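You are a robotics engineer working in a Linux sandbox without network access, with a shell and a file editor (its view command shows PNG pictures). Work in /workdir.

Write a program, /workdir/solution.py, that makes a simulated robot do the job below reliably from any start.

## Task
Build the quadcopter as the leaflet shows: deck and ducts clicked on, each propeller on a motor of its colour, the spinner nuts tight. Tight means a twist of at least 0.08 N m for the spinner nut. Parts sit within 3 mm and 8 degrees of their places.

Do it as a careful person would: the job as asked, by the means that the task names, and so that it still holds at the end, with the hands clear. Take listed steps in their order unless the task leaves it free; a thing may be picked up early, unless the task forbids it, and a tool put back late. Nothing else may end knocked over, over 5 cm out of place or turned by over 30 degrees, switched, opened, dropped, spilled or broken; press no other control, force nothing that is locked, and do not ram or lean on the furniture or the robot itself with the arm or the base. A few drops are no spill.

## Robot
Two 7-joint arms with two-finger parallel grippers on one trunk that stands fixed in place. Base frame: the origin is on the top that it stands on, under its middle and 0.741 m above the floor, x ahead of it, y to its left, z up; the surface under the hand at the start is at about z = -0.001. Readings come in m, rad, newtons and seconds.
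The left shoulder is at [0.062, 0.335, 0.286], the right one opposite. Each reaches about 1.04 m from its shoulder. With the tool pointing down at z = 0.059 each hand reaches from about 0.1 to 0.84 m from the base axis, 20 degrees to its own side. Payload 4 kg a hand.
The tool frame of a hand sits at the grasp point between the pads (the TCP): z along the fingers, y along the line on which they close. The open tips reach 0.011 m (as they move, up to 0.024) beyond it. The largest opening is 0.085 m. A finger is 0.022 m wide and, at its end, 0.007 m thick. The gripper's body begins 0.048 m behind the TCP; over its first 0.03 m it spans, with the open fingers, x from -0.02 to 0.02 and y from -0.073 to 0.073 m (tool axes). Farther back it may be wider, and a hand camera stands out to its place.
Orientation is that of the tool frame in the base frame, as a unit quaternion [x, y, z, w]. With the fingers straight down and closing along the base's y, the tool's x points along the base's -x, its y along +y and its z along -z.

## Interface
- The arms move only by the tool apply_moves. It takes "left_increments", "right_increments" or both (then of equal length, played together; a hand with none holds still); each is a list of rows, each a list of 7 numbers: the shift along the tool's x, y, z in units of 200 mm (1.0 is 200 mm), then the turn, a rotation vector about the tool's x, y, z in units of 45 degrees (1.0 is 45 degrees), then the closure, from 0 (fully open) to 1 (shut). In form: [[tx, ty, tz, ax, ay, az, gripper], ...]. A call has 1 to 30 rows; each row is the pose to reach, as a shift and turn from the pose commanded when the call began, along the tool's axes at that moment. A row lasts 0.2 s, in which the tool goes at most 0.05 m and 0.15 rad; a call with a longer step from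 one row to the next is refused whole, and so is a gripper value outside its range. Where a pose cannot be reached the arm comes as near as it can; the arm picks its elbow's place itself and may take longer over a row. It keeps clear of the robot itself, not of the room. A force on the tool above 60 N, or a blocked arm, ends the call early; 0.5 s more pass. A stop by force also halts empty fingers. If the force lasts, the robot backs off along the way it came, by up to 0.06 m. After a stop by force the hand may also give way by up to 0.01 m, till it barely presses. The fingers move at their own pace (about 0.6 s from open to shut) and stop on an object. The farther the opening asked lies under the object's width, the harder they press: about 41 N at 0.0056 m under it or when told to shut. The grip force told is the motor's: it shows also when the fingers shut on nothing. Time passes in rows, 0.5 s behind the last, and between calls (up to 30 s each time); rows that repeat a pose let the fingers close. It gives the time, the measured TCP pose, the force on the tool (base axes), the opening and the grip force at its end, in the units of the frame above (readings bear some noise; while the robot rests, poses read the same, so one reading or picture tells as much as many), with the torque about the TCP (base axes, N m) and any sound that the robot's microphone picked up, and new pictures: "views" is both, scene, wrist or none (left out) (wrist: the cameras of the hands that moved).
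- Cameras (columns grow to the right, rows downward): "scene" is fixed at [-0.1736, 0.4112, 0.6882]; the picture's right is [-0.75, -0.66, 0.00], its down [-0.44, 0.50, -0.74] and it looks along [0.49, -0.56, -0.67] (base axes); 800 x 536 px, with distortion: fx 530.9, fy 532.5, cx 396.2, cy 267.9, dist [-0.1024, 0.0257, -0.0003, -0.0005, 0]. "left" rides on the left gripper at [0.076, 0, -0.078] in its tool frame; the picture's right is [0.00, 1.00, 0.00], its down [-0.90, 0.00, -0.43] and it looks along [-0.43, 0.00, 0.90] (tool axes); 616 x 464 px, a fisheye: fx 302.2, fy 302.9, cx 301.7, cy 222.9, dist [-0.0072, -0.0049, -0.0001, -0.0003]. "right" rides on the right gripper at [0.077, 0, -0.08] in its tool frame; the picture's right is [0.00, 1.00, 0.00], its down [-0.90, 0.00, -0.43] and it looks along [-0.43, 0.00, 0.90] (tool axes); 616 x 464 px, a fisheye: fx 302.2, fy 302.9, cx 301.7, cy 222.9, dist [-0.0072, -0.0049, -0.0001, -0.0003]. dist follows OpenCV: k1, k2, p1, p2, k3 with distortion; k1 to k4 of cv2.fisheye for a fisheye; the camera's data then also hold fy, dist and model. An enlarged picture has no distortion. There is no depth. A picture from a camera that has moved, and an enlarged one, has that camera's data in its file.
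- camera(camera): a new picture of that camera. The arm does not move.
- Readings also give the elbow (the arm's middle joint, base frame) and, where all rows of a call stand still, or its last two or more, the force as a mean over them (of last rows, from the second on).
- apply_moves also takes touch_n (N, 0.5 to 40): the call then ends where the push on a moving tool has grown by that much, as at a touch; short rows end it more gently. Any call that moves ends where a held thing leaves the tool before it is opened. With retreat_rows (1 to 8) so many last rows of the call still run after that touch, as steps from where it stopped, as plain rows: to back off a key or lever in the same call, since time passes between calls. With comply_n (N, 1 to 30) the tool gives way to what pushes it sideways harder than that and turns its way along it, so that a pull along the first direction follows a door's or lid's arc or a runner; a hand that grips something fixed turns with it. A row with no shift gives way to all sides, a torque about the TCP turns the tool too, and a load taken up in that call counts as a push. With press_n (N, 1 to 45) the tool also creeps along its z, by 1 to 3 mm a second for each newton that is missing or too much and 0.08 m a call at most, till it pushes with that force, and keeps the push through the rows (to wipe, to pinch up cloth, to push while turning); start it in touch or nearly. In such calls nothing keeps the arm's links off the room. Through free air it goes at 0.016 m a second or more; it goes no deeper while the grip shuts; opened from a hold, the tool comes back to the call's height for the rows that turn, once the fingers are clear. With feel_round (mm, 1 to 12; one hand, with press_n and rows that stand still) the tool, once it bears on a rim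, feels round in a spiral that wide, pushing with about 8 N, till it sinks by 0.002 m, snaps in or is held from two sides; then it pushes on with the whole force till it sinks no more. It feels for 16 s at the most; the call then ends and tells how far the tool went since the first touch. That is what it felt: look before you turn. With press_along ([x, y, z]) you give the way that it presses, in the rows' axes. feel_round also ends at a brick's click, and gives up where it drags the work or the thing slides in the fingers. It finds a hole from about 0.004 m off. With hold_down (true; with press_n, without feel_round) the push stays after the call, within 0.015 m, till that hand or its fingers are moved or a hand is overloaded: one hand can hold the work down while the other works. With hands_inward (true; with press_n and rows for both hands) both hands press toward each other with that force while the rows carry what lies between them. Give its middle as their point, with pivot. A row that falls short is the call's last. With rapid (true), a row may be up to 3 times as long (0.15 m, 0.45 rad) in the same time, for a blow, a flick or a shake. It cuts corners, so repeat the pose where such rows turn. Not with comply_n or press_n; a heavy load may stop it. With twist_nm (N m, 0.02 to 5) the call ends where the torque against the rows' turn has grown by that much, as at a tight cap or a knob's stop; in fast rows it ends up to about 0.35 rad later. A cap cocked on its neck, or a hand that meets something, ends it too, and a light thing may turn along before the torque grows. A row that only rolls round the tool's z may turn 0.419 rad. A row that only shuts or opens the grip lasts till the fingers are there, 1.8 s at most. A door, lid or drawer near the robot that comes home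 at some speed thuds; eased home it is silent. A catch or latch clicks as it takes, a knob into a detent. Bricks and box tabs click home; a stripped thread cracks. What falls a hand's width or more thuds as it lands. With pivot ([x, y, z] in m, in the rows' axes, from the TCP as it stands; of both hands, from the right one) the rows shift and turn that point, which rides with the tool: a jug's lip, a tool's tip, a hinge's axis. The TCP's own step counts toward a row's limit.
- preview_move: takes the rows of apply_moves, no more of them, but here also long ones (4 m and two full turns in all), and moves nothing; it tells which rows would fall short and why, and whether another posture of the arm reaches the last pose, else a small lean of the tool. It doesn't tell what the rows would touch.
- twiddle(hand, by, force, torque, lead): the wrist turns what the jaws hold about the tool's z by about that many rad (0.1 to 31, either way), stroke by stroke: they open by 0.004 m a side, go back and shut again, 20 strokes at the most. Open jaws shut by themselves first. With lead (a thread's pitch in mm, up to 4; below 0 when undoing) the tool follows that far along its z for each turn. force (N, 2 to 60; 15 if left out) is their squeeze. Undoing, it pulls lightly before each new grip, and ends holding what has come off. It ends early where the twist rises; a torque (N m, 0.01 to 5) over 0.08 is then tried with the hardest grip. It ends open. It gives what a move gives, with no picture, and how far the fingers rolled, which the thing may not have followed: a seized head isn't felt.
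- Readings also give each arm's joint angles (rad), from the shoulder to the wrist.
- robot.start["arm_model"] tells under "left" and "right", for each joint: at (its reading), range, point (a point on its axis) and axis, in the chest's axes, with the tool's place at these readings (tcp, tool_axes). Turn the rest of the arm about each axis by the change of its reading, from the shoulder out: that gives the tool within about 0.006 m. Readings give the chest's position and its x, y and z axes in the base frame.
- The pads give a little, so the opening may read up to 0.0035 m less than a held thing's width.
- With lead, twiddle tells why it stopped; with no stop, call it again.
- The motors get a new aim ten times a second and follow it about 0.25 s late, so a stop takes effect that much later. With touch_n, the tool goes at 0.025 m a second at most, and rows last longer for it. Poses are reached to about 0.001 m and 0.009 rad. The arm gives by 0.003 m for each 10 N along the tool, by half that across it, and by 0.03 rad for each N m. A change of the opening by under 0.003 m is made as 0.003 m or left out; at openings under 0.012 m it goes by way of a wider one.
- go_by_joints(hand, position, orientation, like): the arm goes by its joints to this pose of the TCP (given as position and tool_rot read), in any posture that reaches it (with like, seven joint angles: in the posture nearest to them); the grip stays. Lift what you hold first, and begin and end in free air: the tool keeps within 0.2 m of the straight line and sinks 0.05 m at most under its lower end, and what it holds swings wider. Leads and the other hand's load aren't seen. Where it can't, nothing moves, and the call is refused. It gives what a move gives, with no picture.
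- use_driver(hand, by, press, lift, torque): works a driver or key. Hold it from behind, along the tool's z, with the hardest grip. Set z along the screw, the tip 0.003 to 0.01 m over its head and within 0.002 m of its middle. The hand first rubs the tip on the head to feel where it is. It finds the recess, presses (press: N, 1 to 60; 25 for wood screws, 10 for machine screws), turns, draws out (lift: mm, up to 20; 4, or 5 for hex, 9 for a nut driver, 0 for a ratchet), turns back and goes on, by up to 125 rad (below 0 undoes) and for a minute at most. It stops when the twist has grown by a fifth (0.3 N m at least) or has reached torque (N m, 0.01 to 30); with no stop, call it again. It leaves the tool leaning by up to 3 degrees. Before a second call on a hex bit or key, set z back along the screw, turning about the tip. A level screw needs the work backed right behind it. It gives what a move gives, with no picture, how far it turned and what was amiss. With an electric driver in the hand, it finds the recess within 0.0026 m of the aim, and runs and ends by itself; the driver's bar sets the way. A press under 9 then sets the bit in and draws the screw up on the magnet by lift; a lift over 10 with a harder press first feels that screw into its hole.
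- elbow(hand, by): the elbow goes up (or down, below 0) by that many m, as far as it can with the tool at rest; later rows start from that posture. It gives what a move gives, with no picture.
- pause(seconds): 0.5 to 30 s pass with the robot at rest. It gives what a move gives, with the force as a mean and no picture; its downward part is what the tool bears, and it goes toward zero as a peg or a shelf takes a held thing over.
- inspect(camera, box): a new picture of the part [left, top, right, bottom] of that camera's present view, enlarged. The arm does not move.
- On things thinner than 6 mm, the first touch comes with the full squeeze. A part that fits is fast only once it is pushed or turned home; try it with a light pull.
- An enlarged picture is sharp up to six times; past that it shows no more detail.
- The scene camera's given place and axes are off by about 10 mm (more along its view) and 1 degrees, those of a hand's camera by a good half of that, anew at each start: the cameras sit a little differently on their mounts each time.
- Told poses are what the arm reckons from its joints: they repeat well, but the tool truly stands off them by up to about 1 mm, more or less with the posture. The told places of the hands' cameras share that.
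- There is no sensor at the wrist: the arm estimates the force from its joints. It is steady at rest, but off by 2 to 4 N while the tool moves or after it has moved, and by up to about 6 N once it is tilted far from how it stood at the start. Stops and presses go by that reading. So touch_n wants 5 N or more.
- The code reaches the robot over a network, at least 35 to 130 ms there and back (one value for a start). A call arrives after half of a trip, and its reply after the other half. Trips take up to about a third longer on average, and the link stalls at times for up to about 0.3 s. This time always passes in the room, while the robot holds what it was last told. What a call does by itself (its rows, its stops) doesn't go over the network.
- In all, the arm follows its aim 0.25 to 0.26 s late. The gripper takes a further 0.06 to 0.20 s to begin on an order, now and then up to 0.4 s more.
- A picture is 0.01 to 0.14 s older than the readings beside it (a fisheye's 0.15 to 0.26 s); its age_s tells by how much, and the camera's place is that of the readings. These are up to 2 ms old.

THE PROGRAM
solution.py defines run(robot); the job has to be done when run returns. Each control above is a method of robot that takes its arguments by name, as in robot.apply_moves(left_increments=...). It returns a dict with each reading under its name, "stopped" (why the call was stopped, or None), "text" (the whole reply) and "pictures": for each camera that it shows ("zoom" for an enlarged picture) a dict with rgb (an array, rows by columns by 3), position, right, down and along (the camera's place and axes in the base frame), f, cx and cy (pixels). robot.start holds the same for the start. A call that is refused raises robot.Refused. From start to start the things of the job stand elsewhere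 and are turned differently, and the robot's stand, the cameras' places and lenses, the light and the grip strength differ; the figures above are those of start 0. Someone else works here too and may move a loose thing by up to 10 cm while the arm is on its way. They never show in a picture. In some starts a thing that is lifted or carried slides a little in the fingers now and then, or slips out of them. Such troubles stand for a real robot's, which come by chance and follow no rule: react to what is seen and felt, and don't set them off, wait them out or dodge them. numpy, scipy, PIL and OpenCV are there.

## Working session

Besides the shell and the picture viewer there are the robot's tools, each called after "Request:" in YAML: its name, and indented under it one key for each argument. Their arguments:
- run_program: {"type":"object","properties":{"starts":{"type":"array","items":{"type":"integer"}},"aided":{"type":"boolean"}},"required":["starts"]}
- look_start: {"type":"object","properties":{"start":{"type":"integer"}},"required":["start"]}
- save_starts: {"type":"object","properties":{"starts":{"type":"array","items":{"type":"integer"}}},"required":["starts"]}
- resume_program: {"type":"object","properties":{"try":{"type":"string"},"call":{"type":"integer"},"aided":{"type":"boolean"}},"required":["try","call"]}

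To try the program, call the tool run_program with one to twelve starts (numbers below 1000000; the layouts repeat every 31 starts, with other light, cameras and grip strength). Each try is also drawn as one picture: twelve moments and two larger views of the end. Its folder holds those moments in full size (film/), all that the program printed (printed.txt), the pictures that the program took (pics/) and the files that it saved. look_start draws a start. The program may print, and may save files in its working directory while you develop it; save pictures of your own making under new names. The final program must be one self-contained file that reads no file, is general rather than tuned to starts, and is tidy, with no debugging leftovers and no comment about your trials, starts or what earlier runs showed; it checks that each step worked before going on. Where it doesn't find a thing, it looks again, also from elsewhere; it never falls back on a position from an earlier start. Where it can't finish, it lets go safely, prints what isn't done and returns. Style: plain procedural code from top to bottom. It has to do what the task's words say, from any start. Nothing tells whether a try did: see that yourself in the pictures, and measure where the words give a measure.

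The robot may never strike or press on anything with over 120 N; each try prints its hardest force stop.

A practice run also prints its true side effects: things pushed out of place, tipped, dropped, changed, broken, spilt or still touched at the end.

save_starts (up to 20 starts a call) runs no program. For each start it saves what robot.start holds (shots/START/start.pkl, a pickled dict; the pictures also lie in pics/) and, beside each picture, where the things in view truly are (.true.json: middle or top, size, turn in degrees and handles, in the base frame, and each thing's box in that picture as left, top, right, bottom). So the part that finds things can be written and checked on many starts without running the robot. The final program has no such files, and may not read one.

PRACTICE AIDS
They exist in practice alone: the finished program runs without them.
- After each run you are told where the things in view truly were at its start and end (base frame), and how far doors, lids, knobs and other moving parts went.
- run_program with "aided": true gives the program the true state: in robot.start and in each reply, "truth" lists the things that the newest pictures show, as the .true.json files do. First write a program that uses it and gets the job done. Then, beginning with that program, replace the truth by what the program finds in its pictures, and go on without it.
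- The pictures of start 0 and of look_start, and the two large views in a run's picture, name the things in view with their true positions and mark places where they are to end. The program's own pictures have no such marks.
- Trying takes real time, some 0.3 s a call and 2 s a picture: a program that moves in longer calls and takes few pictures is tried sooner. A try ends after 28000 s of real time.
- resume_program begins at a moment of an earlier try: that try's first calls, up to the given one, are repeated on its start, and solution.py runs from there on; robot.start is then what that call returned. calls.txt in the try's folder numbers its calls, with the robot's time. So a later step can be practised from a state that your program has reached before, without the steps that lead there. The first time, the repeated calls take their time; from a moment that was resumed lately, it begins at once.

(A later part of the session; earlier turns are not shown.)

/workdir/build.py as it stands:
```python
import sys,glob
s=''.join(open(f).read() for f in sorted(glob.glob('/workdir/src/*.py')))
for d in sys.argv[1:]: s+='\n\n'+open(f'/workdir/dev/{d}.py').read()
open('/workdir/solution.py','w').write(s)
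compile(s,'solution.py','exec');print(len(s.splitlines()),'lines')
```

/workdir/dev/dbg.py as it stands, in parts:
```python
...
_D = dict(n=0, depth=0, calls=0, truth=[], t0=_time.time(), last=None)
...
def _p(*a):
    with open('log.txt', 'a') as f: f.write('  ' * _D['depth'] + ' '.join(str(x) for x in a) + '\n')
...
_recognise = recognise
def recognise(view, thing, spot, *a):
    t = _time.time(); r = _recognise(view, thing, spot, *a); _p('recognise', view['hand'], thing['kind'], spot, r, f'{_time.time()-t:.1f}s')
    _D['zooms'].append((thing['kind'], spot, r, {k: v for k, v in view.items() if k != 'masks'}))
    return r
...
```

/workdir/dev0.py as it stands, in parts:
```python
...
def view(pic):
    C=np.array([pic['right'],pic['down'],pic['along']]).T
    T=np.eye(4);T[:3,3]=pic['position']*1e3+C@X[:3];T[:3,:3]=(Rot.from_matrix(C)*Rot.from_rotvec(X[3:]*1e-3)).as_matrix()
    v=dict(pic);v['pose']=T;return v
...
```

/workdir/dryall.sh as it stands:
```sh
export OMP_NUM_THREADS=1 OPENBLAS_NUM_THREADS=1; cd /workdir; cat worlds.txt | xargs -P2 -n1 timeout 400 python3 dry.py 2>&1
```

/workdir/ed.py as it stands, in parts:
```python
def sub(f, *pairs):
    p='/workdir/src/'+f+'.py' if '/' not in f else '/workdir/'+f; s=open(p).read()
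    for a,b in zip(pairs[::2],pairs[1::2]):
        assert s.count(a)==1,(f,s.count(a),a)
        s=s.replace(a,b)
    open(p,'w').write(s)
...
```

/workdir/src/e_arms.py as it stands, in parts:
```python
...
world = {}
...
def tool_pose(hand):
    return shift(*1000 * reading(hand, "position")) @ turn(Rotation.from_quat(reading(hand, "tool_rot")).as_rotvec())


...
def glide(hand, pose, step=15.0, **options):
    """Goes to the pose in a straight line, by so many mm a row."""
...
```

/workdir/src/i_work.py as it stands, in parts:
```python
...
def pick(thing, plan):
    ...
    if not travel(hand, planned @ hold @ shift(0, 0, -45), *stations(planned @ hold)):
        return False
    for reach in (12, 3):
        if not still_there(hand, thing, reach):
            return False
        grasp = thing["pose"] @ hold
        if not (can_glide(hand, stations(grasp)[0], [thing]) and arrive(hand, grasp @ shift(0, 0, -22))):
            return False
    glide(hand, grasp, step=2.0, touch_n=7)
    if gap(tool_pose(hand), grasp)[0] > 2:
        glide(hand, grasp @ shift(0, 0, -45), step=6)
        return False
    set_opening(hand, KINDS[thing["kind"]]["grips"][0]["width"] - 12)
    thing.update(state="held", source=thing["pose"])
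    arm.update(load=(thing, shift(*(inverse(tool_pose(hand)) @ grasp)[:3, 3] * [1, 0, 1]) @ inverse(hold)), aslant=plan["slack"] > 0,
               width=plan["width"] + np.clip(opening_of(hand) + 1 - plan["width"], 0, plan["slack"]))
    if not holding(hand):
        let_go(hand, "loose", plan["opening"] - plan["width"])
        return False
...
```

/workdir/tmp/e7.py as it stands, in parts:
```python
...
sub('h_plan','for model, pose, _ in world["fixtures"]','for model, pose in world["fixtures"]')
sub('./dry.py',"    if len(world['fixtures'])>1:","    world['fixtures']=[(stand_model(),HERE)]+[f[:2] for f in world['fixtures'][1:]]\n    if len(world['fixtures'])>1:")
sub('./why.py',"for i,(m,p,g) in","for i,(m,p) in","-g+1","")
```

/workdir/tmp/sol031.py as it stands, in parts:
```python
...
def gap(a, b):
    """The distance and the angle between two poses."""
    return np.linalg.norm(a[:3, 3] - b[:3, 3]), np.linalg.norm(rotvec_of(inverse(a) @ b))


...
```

```bash
cd /workdir && cat src/j_main.py; cat dev/dbg.py; cat dry.py; ls dev; cat ed.py lg.sh
```

```text
# ---------------------------------------------------------------- building

def put_away(hand):
    """Frees a hand: what it holds goes back on the table, and what has slipped out is noted as lost."""
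    arm = world["arms"][hand]
    for _ in range(2):
        if arm["load"] and holding(hand):
            thing, held = arm["load"]
            glide(hand, shift(0, 0, 25) @ tool_pose(hand), step=6)
            rest = min(KINDS[thing["kind"]]["rests"], key=lambda rest: angle_between(rest[2, :3], thing["source"][2, :3]) + rest[2, 3] / 99)
            way = {"hand": hand, "tool": inverse(held), "width": arm["width"], "slack": 0.0, "cost": 0.0}
            plan = None if thing["kind"] == "frame" else plan_shift(thing, rest, bool, [way])
            set_down(hand, plan["target"] if plan else thing["source"])
    if arm["load"] and holding(hand):
        glide(hand, shift(0, 0, arm["table"] - middle_of(arm["load"][0])[2]) @ tool_pose(hand), step=4, touch_n=6)
    if arm["load"]:
        let_go(hand, "lost", back=45 * holding(hand))


def relocate(thing, plan):
    """Takes a part to another place on the table."""
    if plan is None:
        return False
    done = pick(thing, plan) and set_down(plan["hand"], plan["target"])
    put_away(plan["hand"])
    thing["moves"] += done
    return done


def clear_away(thing):
    return relocate(thing, plan_handier(thing, can_stand_up))


def settle_frame(away=0):
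    """Sees to it that the frame stands where all its seats can be worked on; False while that is not yet so."""
    frame = things_of("frame")[0]
    world["site"] = frame["pose"]
    sites = building_sites(away)
    if sites[0] is frame["pose"]:
        return True
    ways = ways_to_pick(frame, frame["pose"], False)[:6]
    for site in sites[:40]:
        blockers = in_the_way("frame", site)
        plans = plan_setting(frame, ways, [site])
        if ways and (blockers or plans):
            world["site"] = site
            clear_away(blockers[0]) if blockers else relocate(frame, plans[0])
            return False
    return True


def check_seat(hand, thing, seat):
    """Measures a part that has been let go on the frame: its distance from its seat, or None if it is not over it."""
    frame, model = things_of("frame")[0], KINDS[thing["kind"]]["model"]
    if not keep_to_frame(hand):
        return None
    thing["pose"] = place = frame["pose"] @ seat
    spread = (0.3, 0.3, 2, 0.3, 0.3, 5) if thing["kind"] == "nut" else (1, 1, 1 if KINDS[thing["kind"]]["press"] else 0.1, 2, 2, 5)
    starts = [shift(0, 0, z) @ place for z in np.arange(0, 2 * KINDS[thing["kind"]]["proud"] + 0.1, 3)]
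    found = best_fit(model, starts, [portrait(hand, model, place, 8)], spread, others=neighbours(thing, place[:3, 3]),
                     reaches=(2, 1.5, 0.9, 0.55, 0.35))
    if agrees(found):
        thing["pose"] = found["pose"]
    elif not sight(hand, thing, 10):
        thing["state"] = "lost"
    distance, angle = gap(thing["pose"], place)
    aside = np.linalg.norm((thing["pose"] - place)[:2, 3])
    if KINDS[thing["kind"]]["symmetry"] > 4:
        angle = angle_between(thing["pose"][:3, 2], Z)
    return distance if thing["state"] != "lost" and aside < 2.5 and angle < 6 * DEG else None


def make_fast(hand, thing, seat):
    """Lets go of a part in its seat, presses it home or screws it down where that is asked, and checks it."""
    name, frame = thing["kind"], things_of("frame")[0]
    fast = tighten(hand) if name == "nut" else world["snapped"] or not KINDS[name]["press"]
    grasp = inverse(frame["pose"]) @ tool_pose(hand)
    let_go(hand, "loose")
    for _ in range(4):
        distance = check_seat(hand, thing, seat)
        if distance is None or fast and distance < 2.2:
            return distance is not None
        if name == "nut":
            fast = arrive(hand, frame["pose"] @ grasp, 3) and tighten(hand)
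            grasp = inverse(frame["pose"]) @ tool_pose(hand)
            glide(hand, shift(0, 0, 45) @ tool_pose(hand), step=6)
        elif KINDS[name]["press"]:
            hand, fast = press_home(name, seat), world["snapped"] or KINDS[name]["press"][2] is not CLICK
            if hand is None:
                break
    return False


def mount(thing, plan):
    """Picks a part up, sets it into its seat and makes it fast."""
    hand, seat = plan["hand"], plan["target"]
    for _ in range(3 if pick(thing, plan) else 0):
        if holding(hand) and insert(hand, shift(0, 0, KINDS[thing["kind"]]["proud"]) @ seat):
            if make_fast(hand, thing, seat):
                thing.update(state="seated", on_frame=seat, pose=things_of("frame")[0]["pose"] @ seat)
            break
        if holding(hand):
            look_round(things_of("frame")[0])
    put_away(hand)
    return thing["state"] == "seated"


def make_room(parts):
    """Clears the way to parts that no hand or camera can get at: first the leaflet beside them, then their neighbours."""
    depths = [middle_of(thing) @ world["room"]["axes"][:, 0] for thing in parts]
    if world["slot"] is None and max(depths, default=0) > world["room"]["back"] - LEAFLET - 20 and slide_leaflet():
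        return True
    world["taken"] += [(place_of(thing), 130) for thing in parts]
    near = [(distance_to(model_of(other["kind"]), other["pose"], place_of(thing)[None])[0] + 70 * (other["kind"] == "frame"), other)
            for thing in parts for other in things_of(None, "loose") if other is not thing and other["moves"] < 4]
    return any(distance < 125 and (not settle_frame(220) if other["kind"] == "frame" else clear_away(other))
               for distance, other in sorted(near, key=lambda entry: entry[0]))


def advance(jobs):
    """Does the next thing that brings one of a step's jobs on; a job that is done leaves the list."""
    if things_of(None, "lost"):
        find_lost()
    frame = things_of("frame")[0]
    if frame["state"] == "lost" or not settle_frame():
        return
    jobs.sort(key=lambda job: (1, 0, 2)[min(2, len(in_the_way(job[0], frame["pose"] @ job[1])))])
    name, seat = jobs[0]
    jobs.append(jobs.pop(0))
    blockers = in_the_way(name, frame["pose"] @ seat)
    parts = [thing for thing in blockers if thing["kind"] == name][:1] or things_of(name, "loose")
    for thing in blockers:
        if not any(thing is part for part in parts):
            plan = plan_handier(thing, can_stand_up)
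            if plan or any(thing is other for other in in_the_way(name, frame["pose"] @ seat, 3)):
                relocate(thing, plan) if plan else make_room([thing])
                return
    plans = [(thing, plan_seating(thing, seat)) for thing in parts]
    plans = sorted((entry for entry in plans if entry[1]), key=lambda entry: entry[1]["cost"])
    if plans:
        if mount(*plans[0]):
            jobs.pop()
            world["taken"].clear()
        return
    for thing in sorted(parts, key=lambda thing: len(thing["failures"]) - can_stand_up(thing)):
        plan = plan_handier(thing, lambda moved: plan_seating(moved, seat))
        if plan:
            if relocate(thing, plan):
                jobs.insert(0, jobs.pop())
            elif len(thing["failures"]) % 3 == 2 and thing["state"] == "loose":
                make_room([thing])
            return
    if not make_room(parts + [thing for thing in things_of(name, "lost") if thing["dropped"]]):
        for thing in parts:
            thing["state"] = "lost"


def build(steps):
    """Works through the leaflet's steps; what is done is struck from them."""
    survey()
    for jobs in steps if any(arm["calibrated"] for arm in world["arms"].values()) else ():
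        for _ in range(8 + 7 * len(jobs)):
            if jobs:
                advance(jobs)
        if jobs:
            break


def run(robot):
    set_up(robot)
    steps = [list(step) for step in STEPS]
    try:
        build(steps)
    except robot.Refused as refusal:
        print(f"The robot refused a call: {refusal}")
    for hand in sorted(HANDS, key=lambda hand: world["arms"][hand]["parked"]):
        put_away(hand)
        park(hand)
    missing = [KINDS[name]["title"] for jobs in steps for name, _ in jobs]
    print("Not fitted: " + ", ".join(missing) + "." if missing else "The quadcopter is built.")
import time as _time, pickle as _pickle, traceback as _tb
np.set_printoptions(suppress=True, precision=2, linewidth=170)
_D = dict(n=0, depth=0, calls=0, truth=[], t0=_time.time(), last=None)
_NAMES = {'orange propeller': 'orange', 'small camera': 'camera', 'quadcopter frame': 'frame', 'spinner nut': 'nut', 'flight battery': 'battery',
          'flight board': 'board', 'propeller duct': 'duct', 'battery deck': 'deck', 'green propeller': 'green'}
def _p(*a):
    with open('log.txt', 'a') as f: f.write('  ' * _D['depth'] + ' '.join(str(x) for x in a) + '\n')
def _ps(p): return f"{p[:3,3]} yaw {(yaw_of(p) if abs(p[2,0])<0.8 else np.arctan2(p[1,2],p[0,2]))/DEG:.1f} tilt {np.degrees(np.arccos(np.clip(p[2,2],-1,1))):.1f}"
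def _fmt(a):
    if isinstance(a, np.ndarray): return _ps(a) if a.shape == (4, 4) else str(a)[:80]
    if isinstance(a, dict):
        if 'kind' in a and 'pose' in a: return f"<{a['kind']} {a.get('state')} {_fmt(a['pose'])}>"
        if 'hand' in a and 'cost' in a: return f"<plan {a['hand']} w{a['width']} o{a.get('opening')} cost {a['cost']:.2f} hold {_ps(a['tool'])} target {_ps(a['target']) if 'target' in a else ''}>"
        return '{..}'
    if callable(a): return 'fn'
    return str(a)[:80]
def _overlay(v, items, text=''):
    im = (255 * (v['rgb'][:, :, ::-1] / 255.) ** 0.7).astype(np.uint8).copy()
    for m, p, o in items:
        P, N = contours(m, p, v, o)
        for u in project(v, P): cv2.circle(im, (int(u[0] * 8), int(u[1] * 8)), 9, (255, 0, 255), -1, cv2.LINE_AA, 3)
    cv2.putText(im, text, (5, 20), 0, 0.6, (0, 0, 0), 3); cv2.putText(im, text, (5, 20), 0, 0.6, (255, 255, 255), 1)
    return im
_fit = fit
def fit(model, pose, views, spread, axes=HERE, others=(), **k):
    r = _fit(model, pose, views, spread, axes, others, **k); r['_dbg'] = (model, views, others, pose); return r
_agrees = agrees
def agrees(found, *a, **k):
    ok = _agrees(found, *a, **k)
    if '_dbg' in found and found is not _D['last']:
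        _D['last'] = found; _D['n'] += 1
        model, views, others, first = found['_dbg']
        name = next((n for n in KINDS if KINDS[n]['model'] is model), 'frame+')
        text = f"{_D['n']} {name} e{found['edges']:.2f} c{found['colours']:.2f} {'ok' if ok else 'NO'}"
        _p('fit', text, _ps(found['pose']), 'moved', found['pose'][:3, 3] - first[:3, 3])
        cv2.imwrite(f"f{_D['n']:03d}.jpg", _overlay(views[-1], [(model, found['pose'], others)], text), [1, 85])
    return ok
def _wrap(name):
    f = globals()[name]
    def g(*a, **k):
        t = _time.time()
        _p(f"> {name}", *[_fmt(x) for x in a], *[f"{n}={_fmt(x)}" for n, x in k.items()], f"[call {_D['calls']} t {world['readings'].get('time_s')}]")
        _D['depth'] += 1
        try: r = f(*a, **k)
        finally: _D['depth'] -= 1
        extra = ''
        if name == 'sight_load' and r: extra = 'held ' + _ps(world['arms'][a[0]]['load'][1])
        _p(f"< {name}", _fmt(r), extra, f"({_time.time()-t:.1f}s)")
        return r
    globals()[name] = g
for _n in 'calibrate pick set_down insert plan_seating plan_shift sight_load let_go travel adopt press_home tighten check_seat survey find look_round fit_part clear_away steady_frame'.split():
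    if _n in globals(): _wrap(_n)
class _Robot:
    def __init__(s, r): s.r = r; s.start = r.start; s.Refused = r.Refused
    def __getattr__(s, n):
        def g(**k):
            try: r = getattr(s.r, n)(**k)
            except s.Refused as e: _p('REFUSED', n, e, *([joints_of(k['hand']), np.array(k['like']), 1000 * np.array(k['position'])] if 'like' in k else [])); raise
            _D['calls'] += 1
            if r.get('truth'): _D['truth'] = r['truth']
            extra = [l for l in r['text'].split('\n') if l and not l.startswith(('time_s', 'left_', 'right_', 'chest', 'truth', 'left joints', 'right joints', 'stops so far', 'hardest press', 'head pan'))]
            opts = {a: b for a, b in k.items() if 'increments' not in a}
            if n not in ('inspect', 'camera') and (extra or r['stopped'] or (opts and n != 'go_by_joints')):
                h = k.get('hand') or ('left' if 'left_increments' in k else 'right')
                _p(f"#{_D['calls']} {n} {opts if n!='go_by_joints' else ''} pos", 1000 * np.array(r.get(h + '_position', [0])), 'F', r.get(h + '_wrist_force'), 'M', r.get(h + '_moment'), 'open', r.get(h + '_opening'), r.get(h + '_grasp_force'), 'STOP' if r['stopped'] else '', extra)
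            return r
        return g
def _save_world(name):
    for t in world['things']: t.pop('view', None)
    _pickle.dump({k: v for k, v in world.items() if k not in ('robot', 'views')}, open(name, 'wb'))
def _snap(hand, name, centre=None, radius=110):
    v = close_up(hand, middle_of(things_of('frame')[0]) if centre is None else centre, radius)
    cv2.imwrite(name + '.jpg', _overlay(v, [], name), [1, 88])
def _truth_pose(t, table=None):
    k = _NAMES[t['name']]; c = 1000 * np.array(t['centre']); foot = 1000 * t['foot_top_z'][0]
    p = shift(c[0], c[1], foot) @ turn(Z * t['yaw'] * DEG)
    if k == 'nut' and t['tilt'] > 45: p = p @ KINDS['nut']['rests'][0]
    if k == 'camera': p = p @ shift(0, 5.5, 0)
    return k, p
def _load_world(robot, path):
    world.clear(); world.update(_pickle.load(open(path, 'rb'))); world['robot'] = robot; world['views'] = []
    note(robot.start)
_D['zooms'] = []
_recognise = recognise
def recognise(view, thing, spot, *a):
    t = _time.time(); r = _recognise(view, thing, spot, *a); _p('recognise', view['hand'], thing['kind'], spot, r, f'{_time.time()-t:.1f}s')
    _D['zooms'].append((thing['kind'], spot, r, {k: v for k, v in view.items() if k != 'masks'}))
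    return r
for _n in 'look_at reconsider sweep mount relocate put_away find_lost building_sites'.split(): _wrap(_n)
def _report():
    _p('TIME', world['readings'].get('time_s'), 'calls', _D['calls'], 'real', round(_time.time() - _D['t0']))
    for t in world['things']: _p('THING', t['kind'], t['state'], _ps(t['pose']) if t['pose'] is not None else '')
    for h, a in world['arms'].items(): _p('ARM', h, a['calibrated'], a['error'][:3, 3], 1000 * rotvec_of(a['error']), round(a['table'], 2))
    if world['room']: _p('ROOM', {k: round(float(v)) for k, v in world['room'].items() if np.ndim(v) == 0}, yaw_of(world['room']['axes']) / DEG)
def _map(name):
    R = world['room']; im = np.zeros((*CELLS.shape[:2], 3), np.uint8); best = np.full(CELLS.shape[:2], 1e9)
    for v in world['views']:
        d = np.where(v['seen'], np.linalg.norm((CELLS - v['pose'][:3, 3])[..., :2], axis=2), 1e9); m = d < best; best[m] = d[m]
        im[m] = sample(v['rgb'], v['pixels'])[m][:, ::-1]
    im = cv2.resize(im, None, fx=2, fy=2)
    def line(mask, col):
        cv2.drawContours(im, cv2.findContours(cv2.resize(mask.astype(np.uint8), None, fx=2, fy=2, interpolation=0), cv2.RETR_LIST, 1)[0], -1, col, 1)
    line(R['inside'], (255, 255, 0)); line(R['clutter'] == 0, (0, 0, 255))
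    P = lambda p: tuple(int(x) for x in (2 * (p - CELLS[0, 0]) / CELL)[1::-1])
    for t in things_of(None, 'loose', 'seated'): cv2.circle(im, P(middle_of(t)), int(KINDS[t['kind']]['radius'] / 2) + 2, (0, 255, 0), 1)
    for v in world['views']: cv2.drawMarker(im, P(v['pose'][:3, 3]), (255, 255, 255) if v['hand'] == 'right' else (255, 0, 255), 0, 8)
    im = im[::-1, ::-1][30:560, 40:].copy(); cv2.putText(im, name + ' ' + ' '.join(t['kind'] for t in things_of(None, 'lost')), (5, 20), 0, 0.6, (255, 255, 255), 1)
    cv2.imwrite(name + '.png', im); return im
_run = run
def run(robot):
    try: _run(_Robot(robot))
    except Exception: _p(_tb.format_exc()); raise
    finally:
        _report(); _map('map_end')
_survey = survey
def survey():
    _survey(); _report(); _map('map'); _save_world('world.pkl')
    _pickle.dump(dict(views=[{k: v for k, v in w.items() if k not in ('masks', 'pixels', 'weight')} for w in world['views']], zooms=_D['zooms'][:0]), open('survey.pkl', 'wb'))
_advance = advance
def advance(jobs):
    _p('==== ADVANCE', [j[0] for j in jobs], 'call', _D['calls']); _advance(jobs)
_check_seat = check_seat
def check_seat(hand, thing, seat):
    r = _check_seat(hand, thing, seat)
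    if _D['last']: _p('SEAT', thing['kind'], r, _ps(inverse(things_of('frame')[0]['pose'] @ seat) @ _D['last']['pose']))
    return r
_swing = swing
def swing(hand, joints, pose=None):
    j, t, c = joints_of(hand), world['readings']['time_s'], _D['calls']
    t0 = world['robot'].r.pause(seconds=0.5)['time_s'] if _D.get('timing') else t
    r = _swing(hand, joints, pose)
    if _D['calls'] == c + 1 and (_D.get('timing') or np.abs(joints_of(hand) - joints).max() > 0.1):
        _p('SWING', hand, 'delta', joints - j, 'max %.2f' % np.abs(joints - j).max(), 'time %.1f' % (world['readings']['time_s'] - t0), 'joint err %.3f' % np.abs(joints_of(hand) - joints).max(), 'pose err', '' if pose is None else np.round(gap(pose, tool_pose(hand)), 3))
    return r

_tighten = tighten
def tighten(hand):
    j = joints_of(hand); r = _tighten(hand); _p('TWIDDLE joints', j, '->', joints_of(hand)); return r
for _n in 'slide_leaflet make_room make_fast keep_to_frame'.split(): _wrap(_n)
exec(open('/workdir/off.py').read())
V='-v' in sys.argv
def setj(hand,j):
    t=forward(hand,j)[0][0]; R=world['readings']
    R[hand+'_joint angles']=list(j); R[hand+'_position']=t[:3,3]/1000; R[hand+'_tool_rot']=Rotation.from_matrix(t[:3,:3]).as_quat()
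    world['arms'][hand]['aim']=t
    c,r=arm_balls(hand,j,opening_of(hand)); d=(room_distance(c[0,:-12])-r[:-12])
    st=[]; f=sys._getframe()
    while f: st.append(f.f_code.co_name); f=f.f_back
    if 'slide_leaflet' not in st:
        S['wall']=min(S['wall'],d.min())
        if d.min()<0: print('   WALL %.0f'%d.min(),r[d.argmin()],c[0,d.argmin()].round(),st[2:6])
def swing(hand,joints,pose=None):
    S['t']+=0.8+np.abs(joints-joints_of(hand)).max()/0.35; setj(hand,joints); return True
def send(hand,poses,**o):
    j=joints_of(hand); arm=world['arms'][hand]; S['t']+=0.6+0.2*len(poses)
    for pose in poses[::-3][::-1]:
        for _ in range(4):
            tool, points, axes = (v[0] for v in forward(hand, j))
            e = np.r_[(pose[:3, 3] - tool[:3, 3]) / 1000, rotvec_of(pose @ inverse(tool))]
            J = np.hstack([np.cross(axes, tool[:3, 3] - points) / 1000, axes]).T
            j=j+J.T@np.linalg.solve(J@J.T+1e-6*np.eye(6),e)
    world['readings'][hand+'_opening']=(arm['width']-1 if arm['load'] else 85.5*(1-arm['closure']))/1000
    setj(hand,j); world['snapped']=world['snapped'] or 'press_n' in o
    return {'stopped':None}
sight=still_there=lambda *a:True
sight_load=lambda *a:True
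holding=lambda hand:bool(world['arms'][hand]['load'])
def tighten(hand): S['t']+=150; return True
def check_seat(hand,thing,seat): thing['pose']=things_of('frame')[0]['pose']@seat; return 0.
survey=lambda:None
def find_lost():
    for t in things_of(None,"lost"):
        if t["pose"] is not None: t["state"]="loose"
look_round=lambda t:None
def take_stock(hand):
    S['log'].append('s:SLIDE'); R=world['room']; L=R['leaflets']==0; side=CELLS@R['axes'][:,1]
    R['leaflets']=ndimage.distance_transform_edt(~((L|ndimage.shift(L,SLIDE/CELL*R['axes'][:2,1],order=0))&(side>world['slot'])),(0.87*CELL,CELL))
def wrapf(n):
    f=globals()[n]
    def g(*a,**k):
        t=time.time(); src=ps(a[0]['pose']) if isinstance(a[0],dict) else ''; r=f(*a,**k)
        if n=='travel':
            if not r: pickle.dump((world,a),open('tmp/route_%s_%d.pkl'%(S['dir'].split('start')[-1],min(3,S['log'].count('!travel'))),'wb')); S['log'].append('!travel'); V and print('   travel FAILED',a[0],ps(a[1]))
        elif a[1] is not None:
            S['log'].append(('' if n=='mount' else n[0]+':')+a[0]['kind'][:4]+('~' if a[1]['slack'] else '.')+a[1]['hand'][0]+('' if r else '!'))
            V and print(n,a[0]['kind'],a[1]['hand'],src,'->',ps(a[1]['target']),'hold',ps(a[1]['tool']),r)
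        return r
    globals()[n]=g
for n in ('mount','relocate','travel','shove'):
    if n in globals(): wrapf(n)
def load(d):
    world.clear(); world.update(pickle.load(open(f'{d}/world.pkl','rb'))); world.setdefault('taken',[]); world.setdefault('foreign',np.False_); world['slot']=None; world['dice']=np.random.default_rng(0); S['dir']=d
    for t in world['things']: t.setdefault('faint',False); t.setdefault('moves',0)
    for a in world['arms'].values(): a.setdefault('met',[])
    world['fixtures']=[(stand_model(),HERE)]+[f[:2] for f in world['fixtures'][1:]]
    if len(world['fixtures'])>1:
        R=world['room']; cl=(R['clutter']==0)&~(distance_to(*world['fixtures'][1][:2],CELLS.reshape(-1,3)).reshape(CELLS.shape[:2])<40); R['clutter']=CELL*ndimage.distance_transform_edt(~cl)
    S.update(t=0,wall=1e3,log=[])
S={}
if __name__=='__main__':
  for d in [a for a in sys.argv[1:] if a[0]!='-']:
    load(d); t=time.time(); lost=[t_['kind'] for t_ in things_of(None,'lost')]
    missing=[]; idle=0
    for jobs in [list(s) for s in STEPS]:
        for _ in range(8+7*len(jobs)):
            n=len(S['log'])
            if jobs: advance(jobs)
            idle=idle+1 if len(S['log'])==n else 0
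            if idle>=len(jobs) or sum('!' in l for l in S['log'][-8:])==8: break
        find_lost()
        if jobs: pickle.dump((world,jobs),open('tmp/stuck_%s_%s.pkl'%(d.split('start')[-1],jobs[0][0]),'wb'))
        missing+=[(j,[t_['pose'][:2,3].round().tolist() for t_ in things_of(j,'loose')]) for j in {j[0] for j in jobs}]
    print(d[-8:],'LOST' if lost else '',lost or '','MISSING' if missing else 'ok',missing or '','cpu %d robot %d wall %.0f'%(time.time()-t,S['t'],S['wall']),' '.join(l for l in S['log'] if V or ':' in l and 'r:nut' not in l or '!' in l),'nut moves',sum('r:nut' in l for l in S['log']),flush=True)
dbg.py
t1.py
t2.py
t3.py
t4.py
t5.py
t6.py
t7.py
t8.py
def sub(f, *pairs):
    p='/workdir/src/'+f+'.py' if '/' not in f else '/workdir/'+f; s=open(p).read()
    for a,b in zip(pairs[::2],pairs[1::2]):
        assert s.count(a)==1,(f,s.count(a),a)
        s=s.replace(a,b)
    open(p,'w').write(s)
def fn(f, name, text):
    import re
    p='/workdir/src/'+f+'.py'; s=open(p).read()
    a=s.index('def '+name+'('); m=re.search(r'\n\n\n(?=\S)',s[a:]); b=a+m.start() if m else len(s.rstrip('\n'))
    s=s[:a]+text.strip('\n')+s[b:] if text else s[:a].rstrip('\n')+s[b:]
    open(p,'w').write(s)
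#!/bin/bash
# usage: lg.sh [run-dir-pattern]
d=$(ls -d /workdir/runs/*$1 | tail -1); echo $d
sed '/^Traceback/,/^$/{/^[A-Z]/!d}' $d/log.txt | grep -v "[<>] travel.*\(True\|call\)\|> plan_\|adopt\|go_by\|let_go\|> sight_load\|building_sites\|^ *\[\|plan_seating\|plan_shift <\|^THING\|> mount\|> relocate\|put_away\|> keep_to\|keep_to_frame True\|[<>] check_seat\|< look_\|< sweep\|< find_lost\|> make_fast\|> tighten" | sed 's/apply_moves //; s/M \[[^]]*\] //; s/; the commanded pose.*//; s/the force on the tool changed by as much as was asked/touch/; s/  */ /g'
```

```bash
cd /workdir && cat off.py; exec 2>&1; python3 - <<'E'
exec(open('ed.py').read())
sub('./dry.py',"t.setdefault('faint',False);","t.setdefault('faint',False); t.setdefault('dropped',False);")
sub('./dev/dbg.py',"def recognise(view, thing, spot, *a):\n    t = _time.time(); r = _recognise(view, thing, spot, *a); _p('recognise', view['hand'], thing['kind'], spot, r, f'{_time.time()-t:.1f}s')\n    _D['zooms'].append((thing['kind'], spot, r, {k: v for k, v in view.items() if k != 'masks'}))\n","def recognise(view, thing, spot, *a, **k):\n    t = _time.time(); r = _recognise(view, thing, spot, *a, **k); _p('recognise', view['hand'], thing['kind'], spot, k or '', r, f'{_time.time()-t:.1f}s')\n",
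"    _pickle.dump(dict(views=[{k: v for k, v in w.items() if k not in ('masks', 'pixels', 'weight')} for w in world['views']], zooms=_D['zooms'][:0]), open('survey.pkl', 'wb'))\n","")
E
python3 build.py dbg; nproc; free -g; df -h . | tail -1; bash lg.sh 031_start36 | tail -60 | cut -c1-260
```

```text
import pickle,glob,json,sys,time
exec(''.join(open(f).read() for f in sorted(glob.glob('/workdir/src/*.py'))))
class FakeRobot:
    class Refused(Exception):pass
    def __init__(s,n): s.start=pickle.load(open(f'/workdir/shots/{n}/start.pkl','rb'))
NAMES = {'orange propeller': 'orange', 'small camera': 'camera', 'quadcopter frame': 'frame', 'spinner nut': 'nut', 'flight battery': 'battery',
          'flight board': 'board', 'propeller duct': 'duct', 'battery deck': 'deck', 'green propeller': 'green'}
np.set_printoptions(suppress=True, precision=2, linewidth=170)
def truth_pose(t):
    k = NAMES[t['name']]; c = 1000 * np.array(t['centre']); foot = 1000 * t['foot_top_z'][0]
    p = shift(c[0], c[1], foot) @ turn(Z * t['yaw'] * DEG)
    if k == 'nut' and t['tilt'] > 45: p = p @ KINDS['nut']['rests'][0]
    if k == 'camera': p = p @ shift(0, 5.5, 0)
    return k, p
def truth(n):
    out={}
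    for f in glob.glob(f'/workdir/shots/{n}/pics/*.true.json'):
        for t in json.load(open(f))['things']: out[(t['name'],tuple(t['centre']))]=t
    return list(out.values())
def ps(p): return f"{p[:3,3]} yaw {yaw_of(p)/DEG:.1f} tilt {np.degrees(np.arccos(np.clip(p[2,2],-1,1))):.1f}"
2342 lines
2
               total        used        free      shared  buff/cache   available
Mem:               3           0           3           0           0           3
Swap:              0           0           0
/dev/vda        252G  8.8G   73G  11% /
< relocate False (8.4s)
==== ADVANCE ['nut'] call 1017
 > pick <nut loose [ 63.7 -403.64 8.17] yaw -4.9 tilt 90.0> <plan right w16.3 o24.3 cost 27.52 hold [-15.14 -0. 22.58] yaw -180.0 tilt 150.0 target [310. -40. -0.12] yaw -154.9 tilt 0.0> [call 1017 t 2415.7]
 fit 316 nut e0.82 c1.00 ok [ 63.6 -403.43 8.17] yaw -4.7 tilt 90.0 moved [-0.09 0.2 0.02]
 fit 317 nut e0.78 c1.00 ok [ 63.21 -403.52 8.12] yaw -4.7 tilt 90.0 moved [-0.39 -0.08 -0.03]
 #1024 {'touch_n': 7} pos [ 92. -405.8 26.9] F [1.3, 0.7, 2.3] open 0.0244 0.2 ["right hand out of reach, approached as far as the arm can: row 10 (row 10: the arm would meet the robot's body; short by 0.003 m and 0.0 rad)"]
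 < pick False (8.2s)
< relocate False (8.2s)
> make_room [{'kind': 'nut', 'pose': array([[ -0. , 0.08, 1. , 63.21],
< make_room False (0.0s)
==== ADVANCE ['nut'] call 1025
 > pick <nut loose [ 63.21 -403.52 8.12] yaw -4.7 tilt 90.0> <plan right w16.3 o24.3 cost 28.52 hold [-15.14 -0. 22.58] yaw -180.0 tilt 150.0 target [310. -40. -0.12] yaw -154.7 tilt 0.0> [call 1025 t 2428.9]
 fit 318 nut e0.83 c1.00 ok [ 63.32 -403.62 8.18] yaw -4.7 tilt 90.0 moved [ 0.1 -0.1 0.03]
 fit 319 nut e0.80 c1.00 ok [ 63.36 -403.6 8.19] yaw -4.9 tilt 90.0 moved [0.05 0.02 0.04]
 #1032 {'touch_n': 7} pos [ 93.6 -406.1 27.8] F [2.6, 0.6, 2.6] open 0.0244 0.0 ["right hand out of reach, approached as far as the arm can: row 9 (row 9: the arm would meet the robot's body; short by 0.005 m and 0.0 rad)"]
 < pick False (8.5s)
< relocate False (8.5s)
==== ADVANCE ['nut'] call 1033
 > pick <nut loose [ 63.36 -403.6 8.19] yaw -4.9 tilt 90.0> <plan right w16.3 o24.3 cost 29.52 hold [-15.14 -0. 22.58] yaw -180.0 tilt 150.0 target [310. -40. -0.12] yaw -154.9 tilt 0.0> [call 1033 t 2442.0]
 fit 320 nut e0.80 c1.00 ok [ 63.54 -403.72 8.14] yaw -4.7 tilt 90.0 moved [ 0.17 -0.13 -0.01]
 fit 321 nut e0.79 c1.00 ok [ 63.39 -403.74 8.17] yaw -4.9 tilt 90.0 moved [-0.14 -0.02 0.01]
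 #1040 {'touch_n': 7} pos [ 91.8 -406.5 26.5] F [1.9, 0.9, 3.0] open 0.0244 0.0 ["right hand out of reach, approached as far as the arm can: row 11 (row 11: the arm would meet the robot's body; short by 0.004 m and 0.0 rad)"]
 < pick False (9.3s)
< relocate False (9.3s)
==== ADVANCE ['nut'] call 1041
 > pick <nut loose [ 63.39 -403.74 8.17] yaw -4.9 tilt 90.0> <plan right w16.3 o24.3 cost 30.52 hold [-15.14 -0. 22.58] yaw -180.0 tilt 150.0 target [310. -40. -0.12] yaw -155.0 tilt 0.0> [call 1041 t 2455.7]
 fit 322 nut e0.81 c1.00 ok [ 63.55 -403.59 8.13] yaw -4.6 tilt 90.0 moved [ 0.16 0.15 -0.02]
 fit 323 nut e0.79 c1.00 ok [ 63.43 -403.68 8.13] yaw -4.7 tilt 90.0 moved [-0.12 -0.09 -0.02]
 #1048 {'touch_n': 7} pos [ 91.8 -406. 26.2] F [2.0, 0.4, 2.7] open 0.0244 0.1 ["right hand out of reach, approached as far as the arm can: row 10 (row 10: the arm would meet the robot's body; short by 0.003 m and 0.0 rad)"]
 < pick False (8.4s)
< relocate False (8.4s)
> make_room [{'kind': 'nut', 'pose': array([[ -0. , 0.08, 1. , 63.43],
< make_room False (0.0s)
==== ADVANCE ['nut'] call 1049
 > pick <nut loose [ 63.43 -403.68 8.13] yaw -4.7 tilt 90.0> <plan right w16.3 o24.3 cost 31.52 hold [-15.14 -0. 22.58] yaw -180.0 tilt 150.0 target [310. -40. -0.12] yaw -154.8 tilt 0.0> [call 1049 t 2468.6]
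 fit 324 nut e0.83 c1.00 ok [ 63.58 -403.62 8.19] yaw -4.7 tilt 90.0 moved [0.14 0.06 0.04]
 fit 325 nut e0.81 c1.00 ok [ 63.65 -403.92 8.16] yaw -4.8 tilt 90.0 moved [ 0.08 -0.29 0.01]
 #1056 {'touch_n': 7} pos [ 91.3 -406.3 26. ] F [2.8, -0.2, 1.5] open 0.0244 0.1 ["right hand out of reach, approached as far as the arm can: row 10 (row 10: the arm would meet the robot's body; short by 0.004 m and 0.0 rad)"]
 < pick False (8.4s)
< relocate False (8.4s)
==== ADVANCE ['nut'] call 1057
 > pick <nut loose [ 63.65 -403.92 8.16] yaw -4.8 tilt 90.0> <plan right w16.3 o24.3 cost 32.52 hold [-15.14 -0. 22.58] yaw -180.0 tilt 150.0 target [310. -40. -0.12] yaw -154.8 tilt 0.0> [call 1057 t 2481.9]
 fit 326 nut e0.79 c1.00 ok [ 63.44 -403.39 8.17] yaw -4.7 tilt 90.0 moved [-0.21 0.52 0.02]
 fit 327 nut e0.80 c1.00 ok [ 63.28 -403.68 8.17] yaw -4.9 tilt 90.0 moved [-0.16 -0.28 0.02]
 #1064 {'touch_n': 7} pos [ 91.9 -406.1 26.7] F [2.8, 0.8, 2.2] open 0.0244 0.0 ["right hand out of reach, approached as far as the arm can: row 11 (row 11: the arm would meet the robot's body; short by 0.005 m and 0.0 rad)"]
 < pick False (8.2s)
< relocate False (8.2s)
==== ADVANCE ['nut'] call 1065
 > pick <nut loose [ 63.28 -403.68 8.17] yaw -4.9 tilt 90.0> <plan right w16.3 o24.3 cost 33.52 hold [-15.14 -0. 22.58] yaw -180.0 tilt 150.0 target [310. -40. -0.12] yaw -154.9 tilt 0.0> [call 1065 t 2495.1]
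 fit 328 nut e0.81 c1.00 ok [ 63.49 -403.43 8.14] yaw -4.7 tilt 90.0 moved [ 0.2 0.25 -0.01]
 fit 329 nut e0.78 c1.00 ok [ 63.44 -403.65 8.11] yaw -4.8 tilt 90.0 moved [-0.05 -0.22 -0.04]
 #1072 {'touch_n': 7} pos [ 90.8 -406.2 26.4] F [3.7, 1.0, 1.2] open 0.0244 0.1 ["right hand out of reach, approached as far as the arm can: row 11 (row 11: the arm would meet the robot's body; short by 0.004 m and 0.0 rad)"]
 < pick False (8.0s)
< relocate False (8.0s)
> make_room [{'kind': 'nut', 'pose': array([[ -0. , 0.08, 1. , 63.44],
< make_room False (0.0s)
TIME 2519.1 calls 1076 real 2929
ARM left True [-5.25 1.52 -6.62] [-6.19 2.09 2.33] -0.24
ARM right True [ 4.5 -0.03 -6.77] [-7.33 -8.84 1.33] 0.0
ROOM {'front': -73, 'right': -565, 'back': 725} -11.500000000000002
```

```bash
cd /workdir && cat dev/t8.py; python3 - <<'E'
exec(open('ed.py').read())
sub('i_work',"""    glide(hand, grasp, step=2.0, touch_n=7)
    if gap(tool_pose(hand), grasp)[0] > 2:
""","""    touched = glide(hand, grasp, step=2.0, touch_n=7)["stopped"]
    if gap(tool_pose(hand), grasp)[0] > (2 if touched else 6):
""")
E
time bash dryall.sh
```

```text
def build(steps):
    survey()
    world["site"] = things_of("frame")[0]["pose"]
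    for k in range(14):
        if things_of(None, "lost"): find_lost()
        todo = [t for t in things_of("nut", "loose") if t["pose"][2, 2] < 0.9]
        _p('==== ADVANCE', ['nut'] * len(todo))
        if not todo: break
        t = todo[k % len(todo)]
        plan = plan_handier(t, can_stand_up)
        relocate(t, plan) if plan else make_room([t])
4_start0   ok  cpu 33 robot 1489 wall 8 r:deck.r nut moves 4
4_start1   ok  cpu 48 robot 1649 wall 8 r:boar.l s:SLIDE nut moves 7
5_start2   ok  cpu 46 robot 1514 wall 2 r:deck.l nut moves 7
4_start3   ok  cpu 36 robot 1512 wall 3 r:fram.r r:deck.l s:SLIDE nut moves 5
4_start4   ok  cpu 42 robot 1534 wall 4 r:came.r r:duct.l nut moves 6
7_start5   ok  cpu 45 robot 1602 wall 3 r:fram.l r:came.l r:deck~r nut moves 6
5_start6   ok  cpu 35 robot 1525 wall 10 r:fram.l r:deck.r r:batt.l nut moves 4
5_start8   ok  cpu 32 robot 1474 wall 6 s:SLIDE nut moves 5
7_start7   ok  cpu 71 robot 1679 wall 5 r:fram.r r:boar.r r:deck.r r:gree.r r:duct.l s:SLIDE nut moves 7
5_start9   ok  cpu 43 robot 1545 wall 9 r:deck~r nut moves 6
_start10   ok  cpu 46 robot 1515 wall 1 r:deck.r nut moves 7
_start11   ok  cpu 47 robot 1673 wall 2 r:fram.l r:boar.r r:deck.r s:SLIDE nut moves 8
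_start12   ok  cpu 60 robot 1740 wall 4 r:fram.r r:came.r r:duct.r r:gree~r r:oran~r r:gree~r nut moves 7
_start13   ok  cpu 56 robot 1533 wall 3 r:deck.l nut moves 7
_start14   ok  cpu 51 robot 1514 wall 2 r:deck.l nut moves 6
_start15   ok  cpu 45 robot 1492 wall 3  nut moves 7
_start16   ok  cpu 53 robot 1596 wall 6 r:fram.l r:came~r r:deck.r nut moves 6
_start17   ok  cpu 46 robot 1607 wall 5 r:fram.r r:came.r r:deck.r s:SLIDE nut moves 6
_start18   ok  cpu 34 robot 1468 wall 3 s:SLIDE nut moves 6
_start19   ok  cpu 46 robot 1534 wall 6 r:deck.r s:SLIDE nut moves 6
_start20   ok  cpu 41 robot 1561 wall 4 r:deck.l nut moves 6
real	8m14.990s
user	16m10.797s
sys	0m1.356s
```

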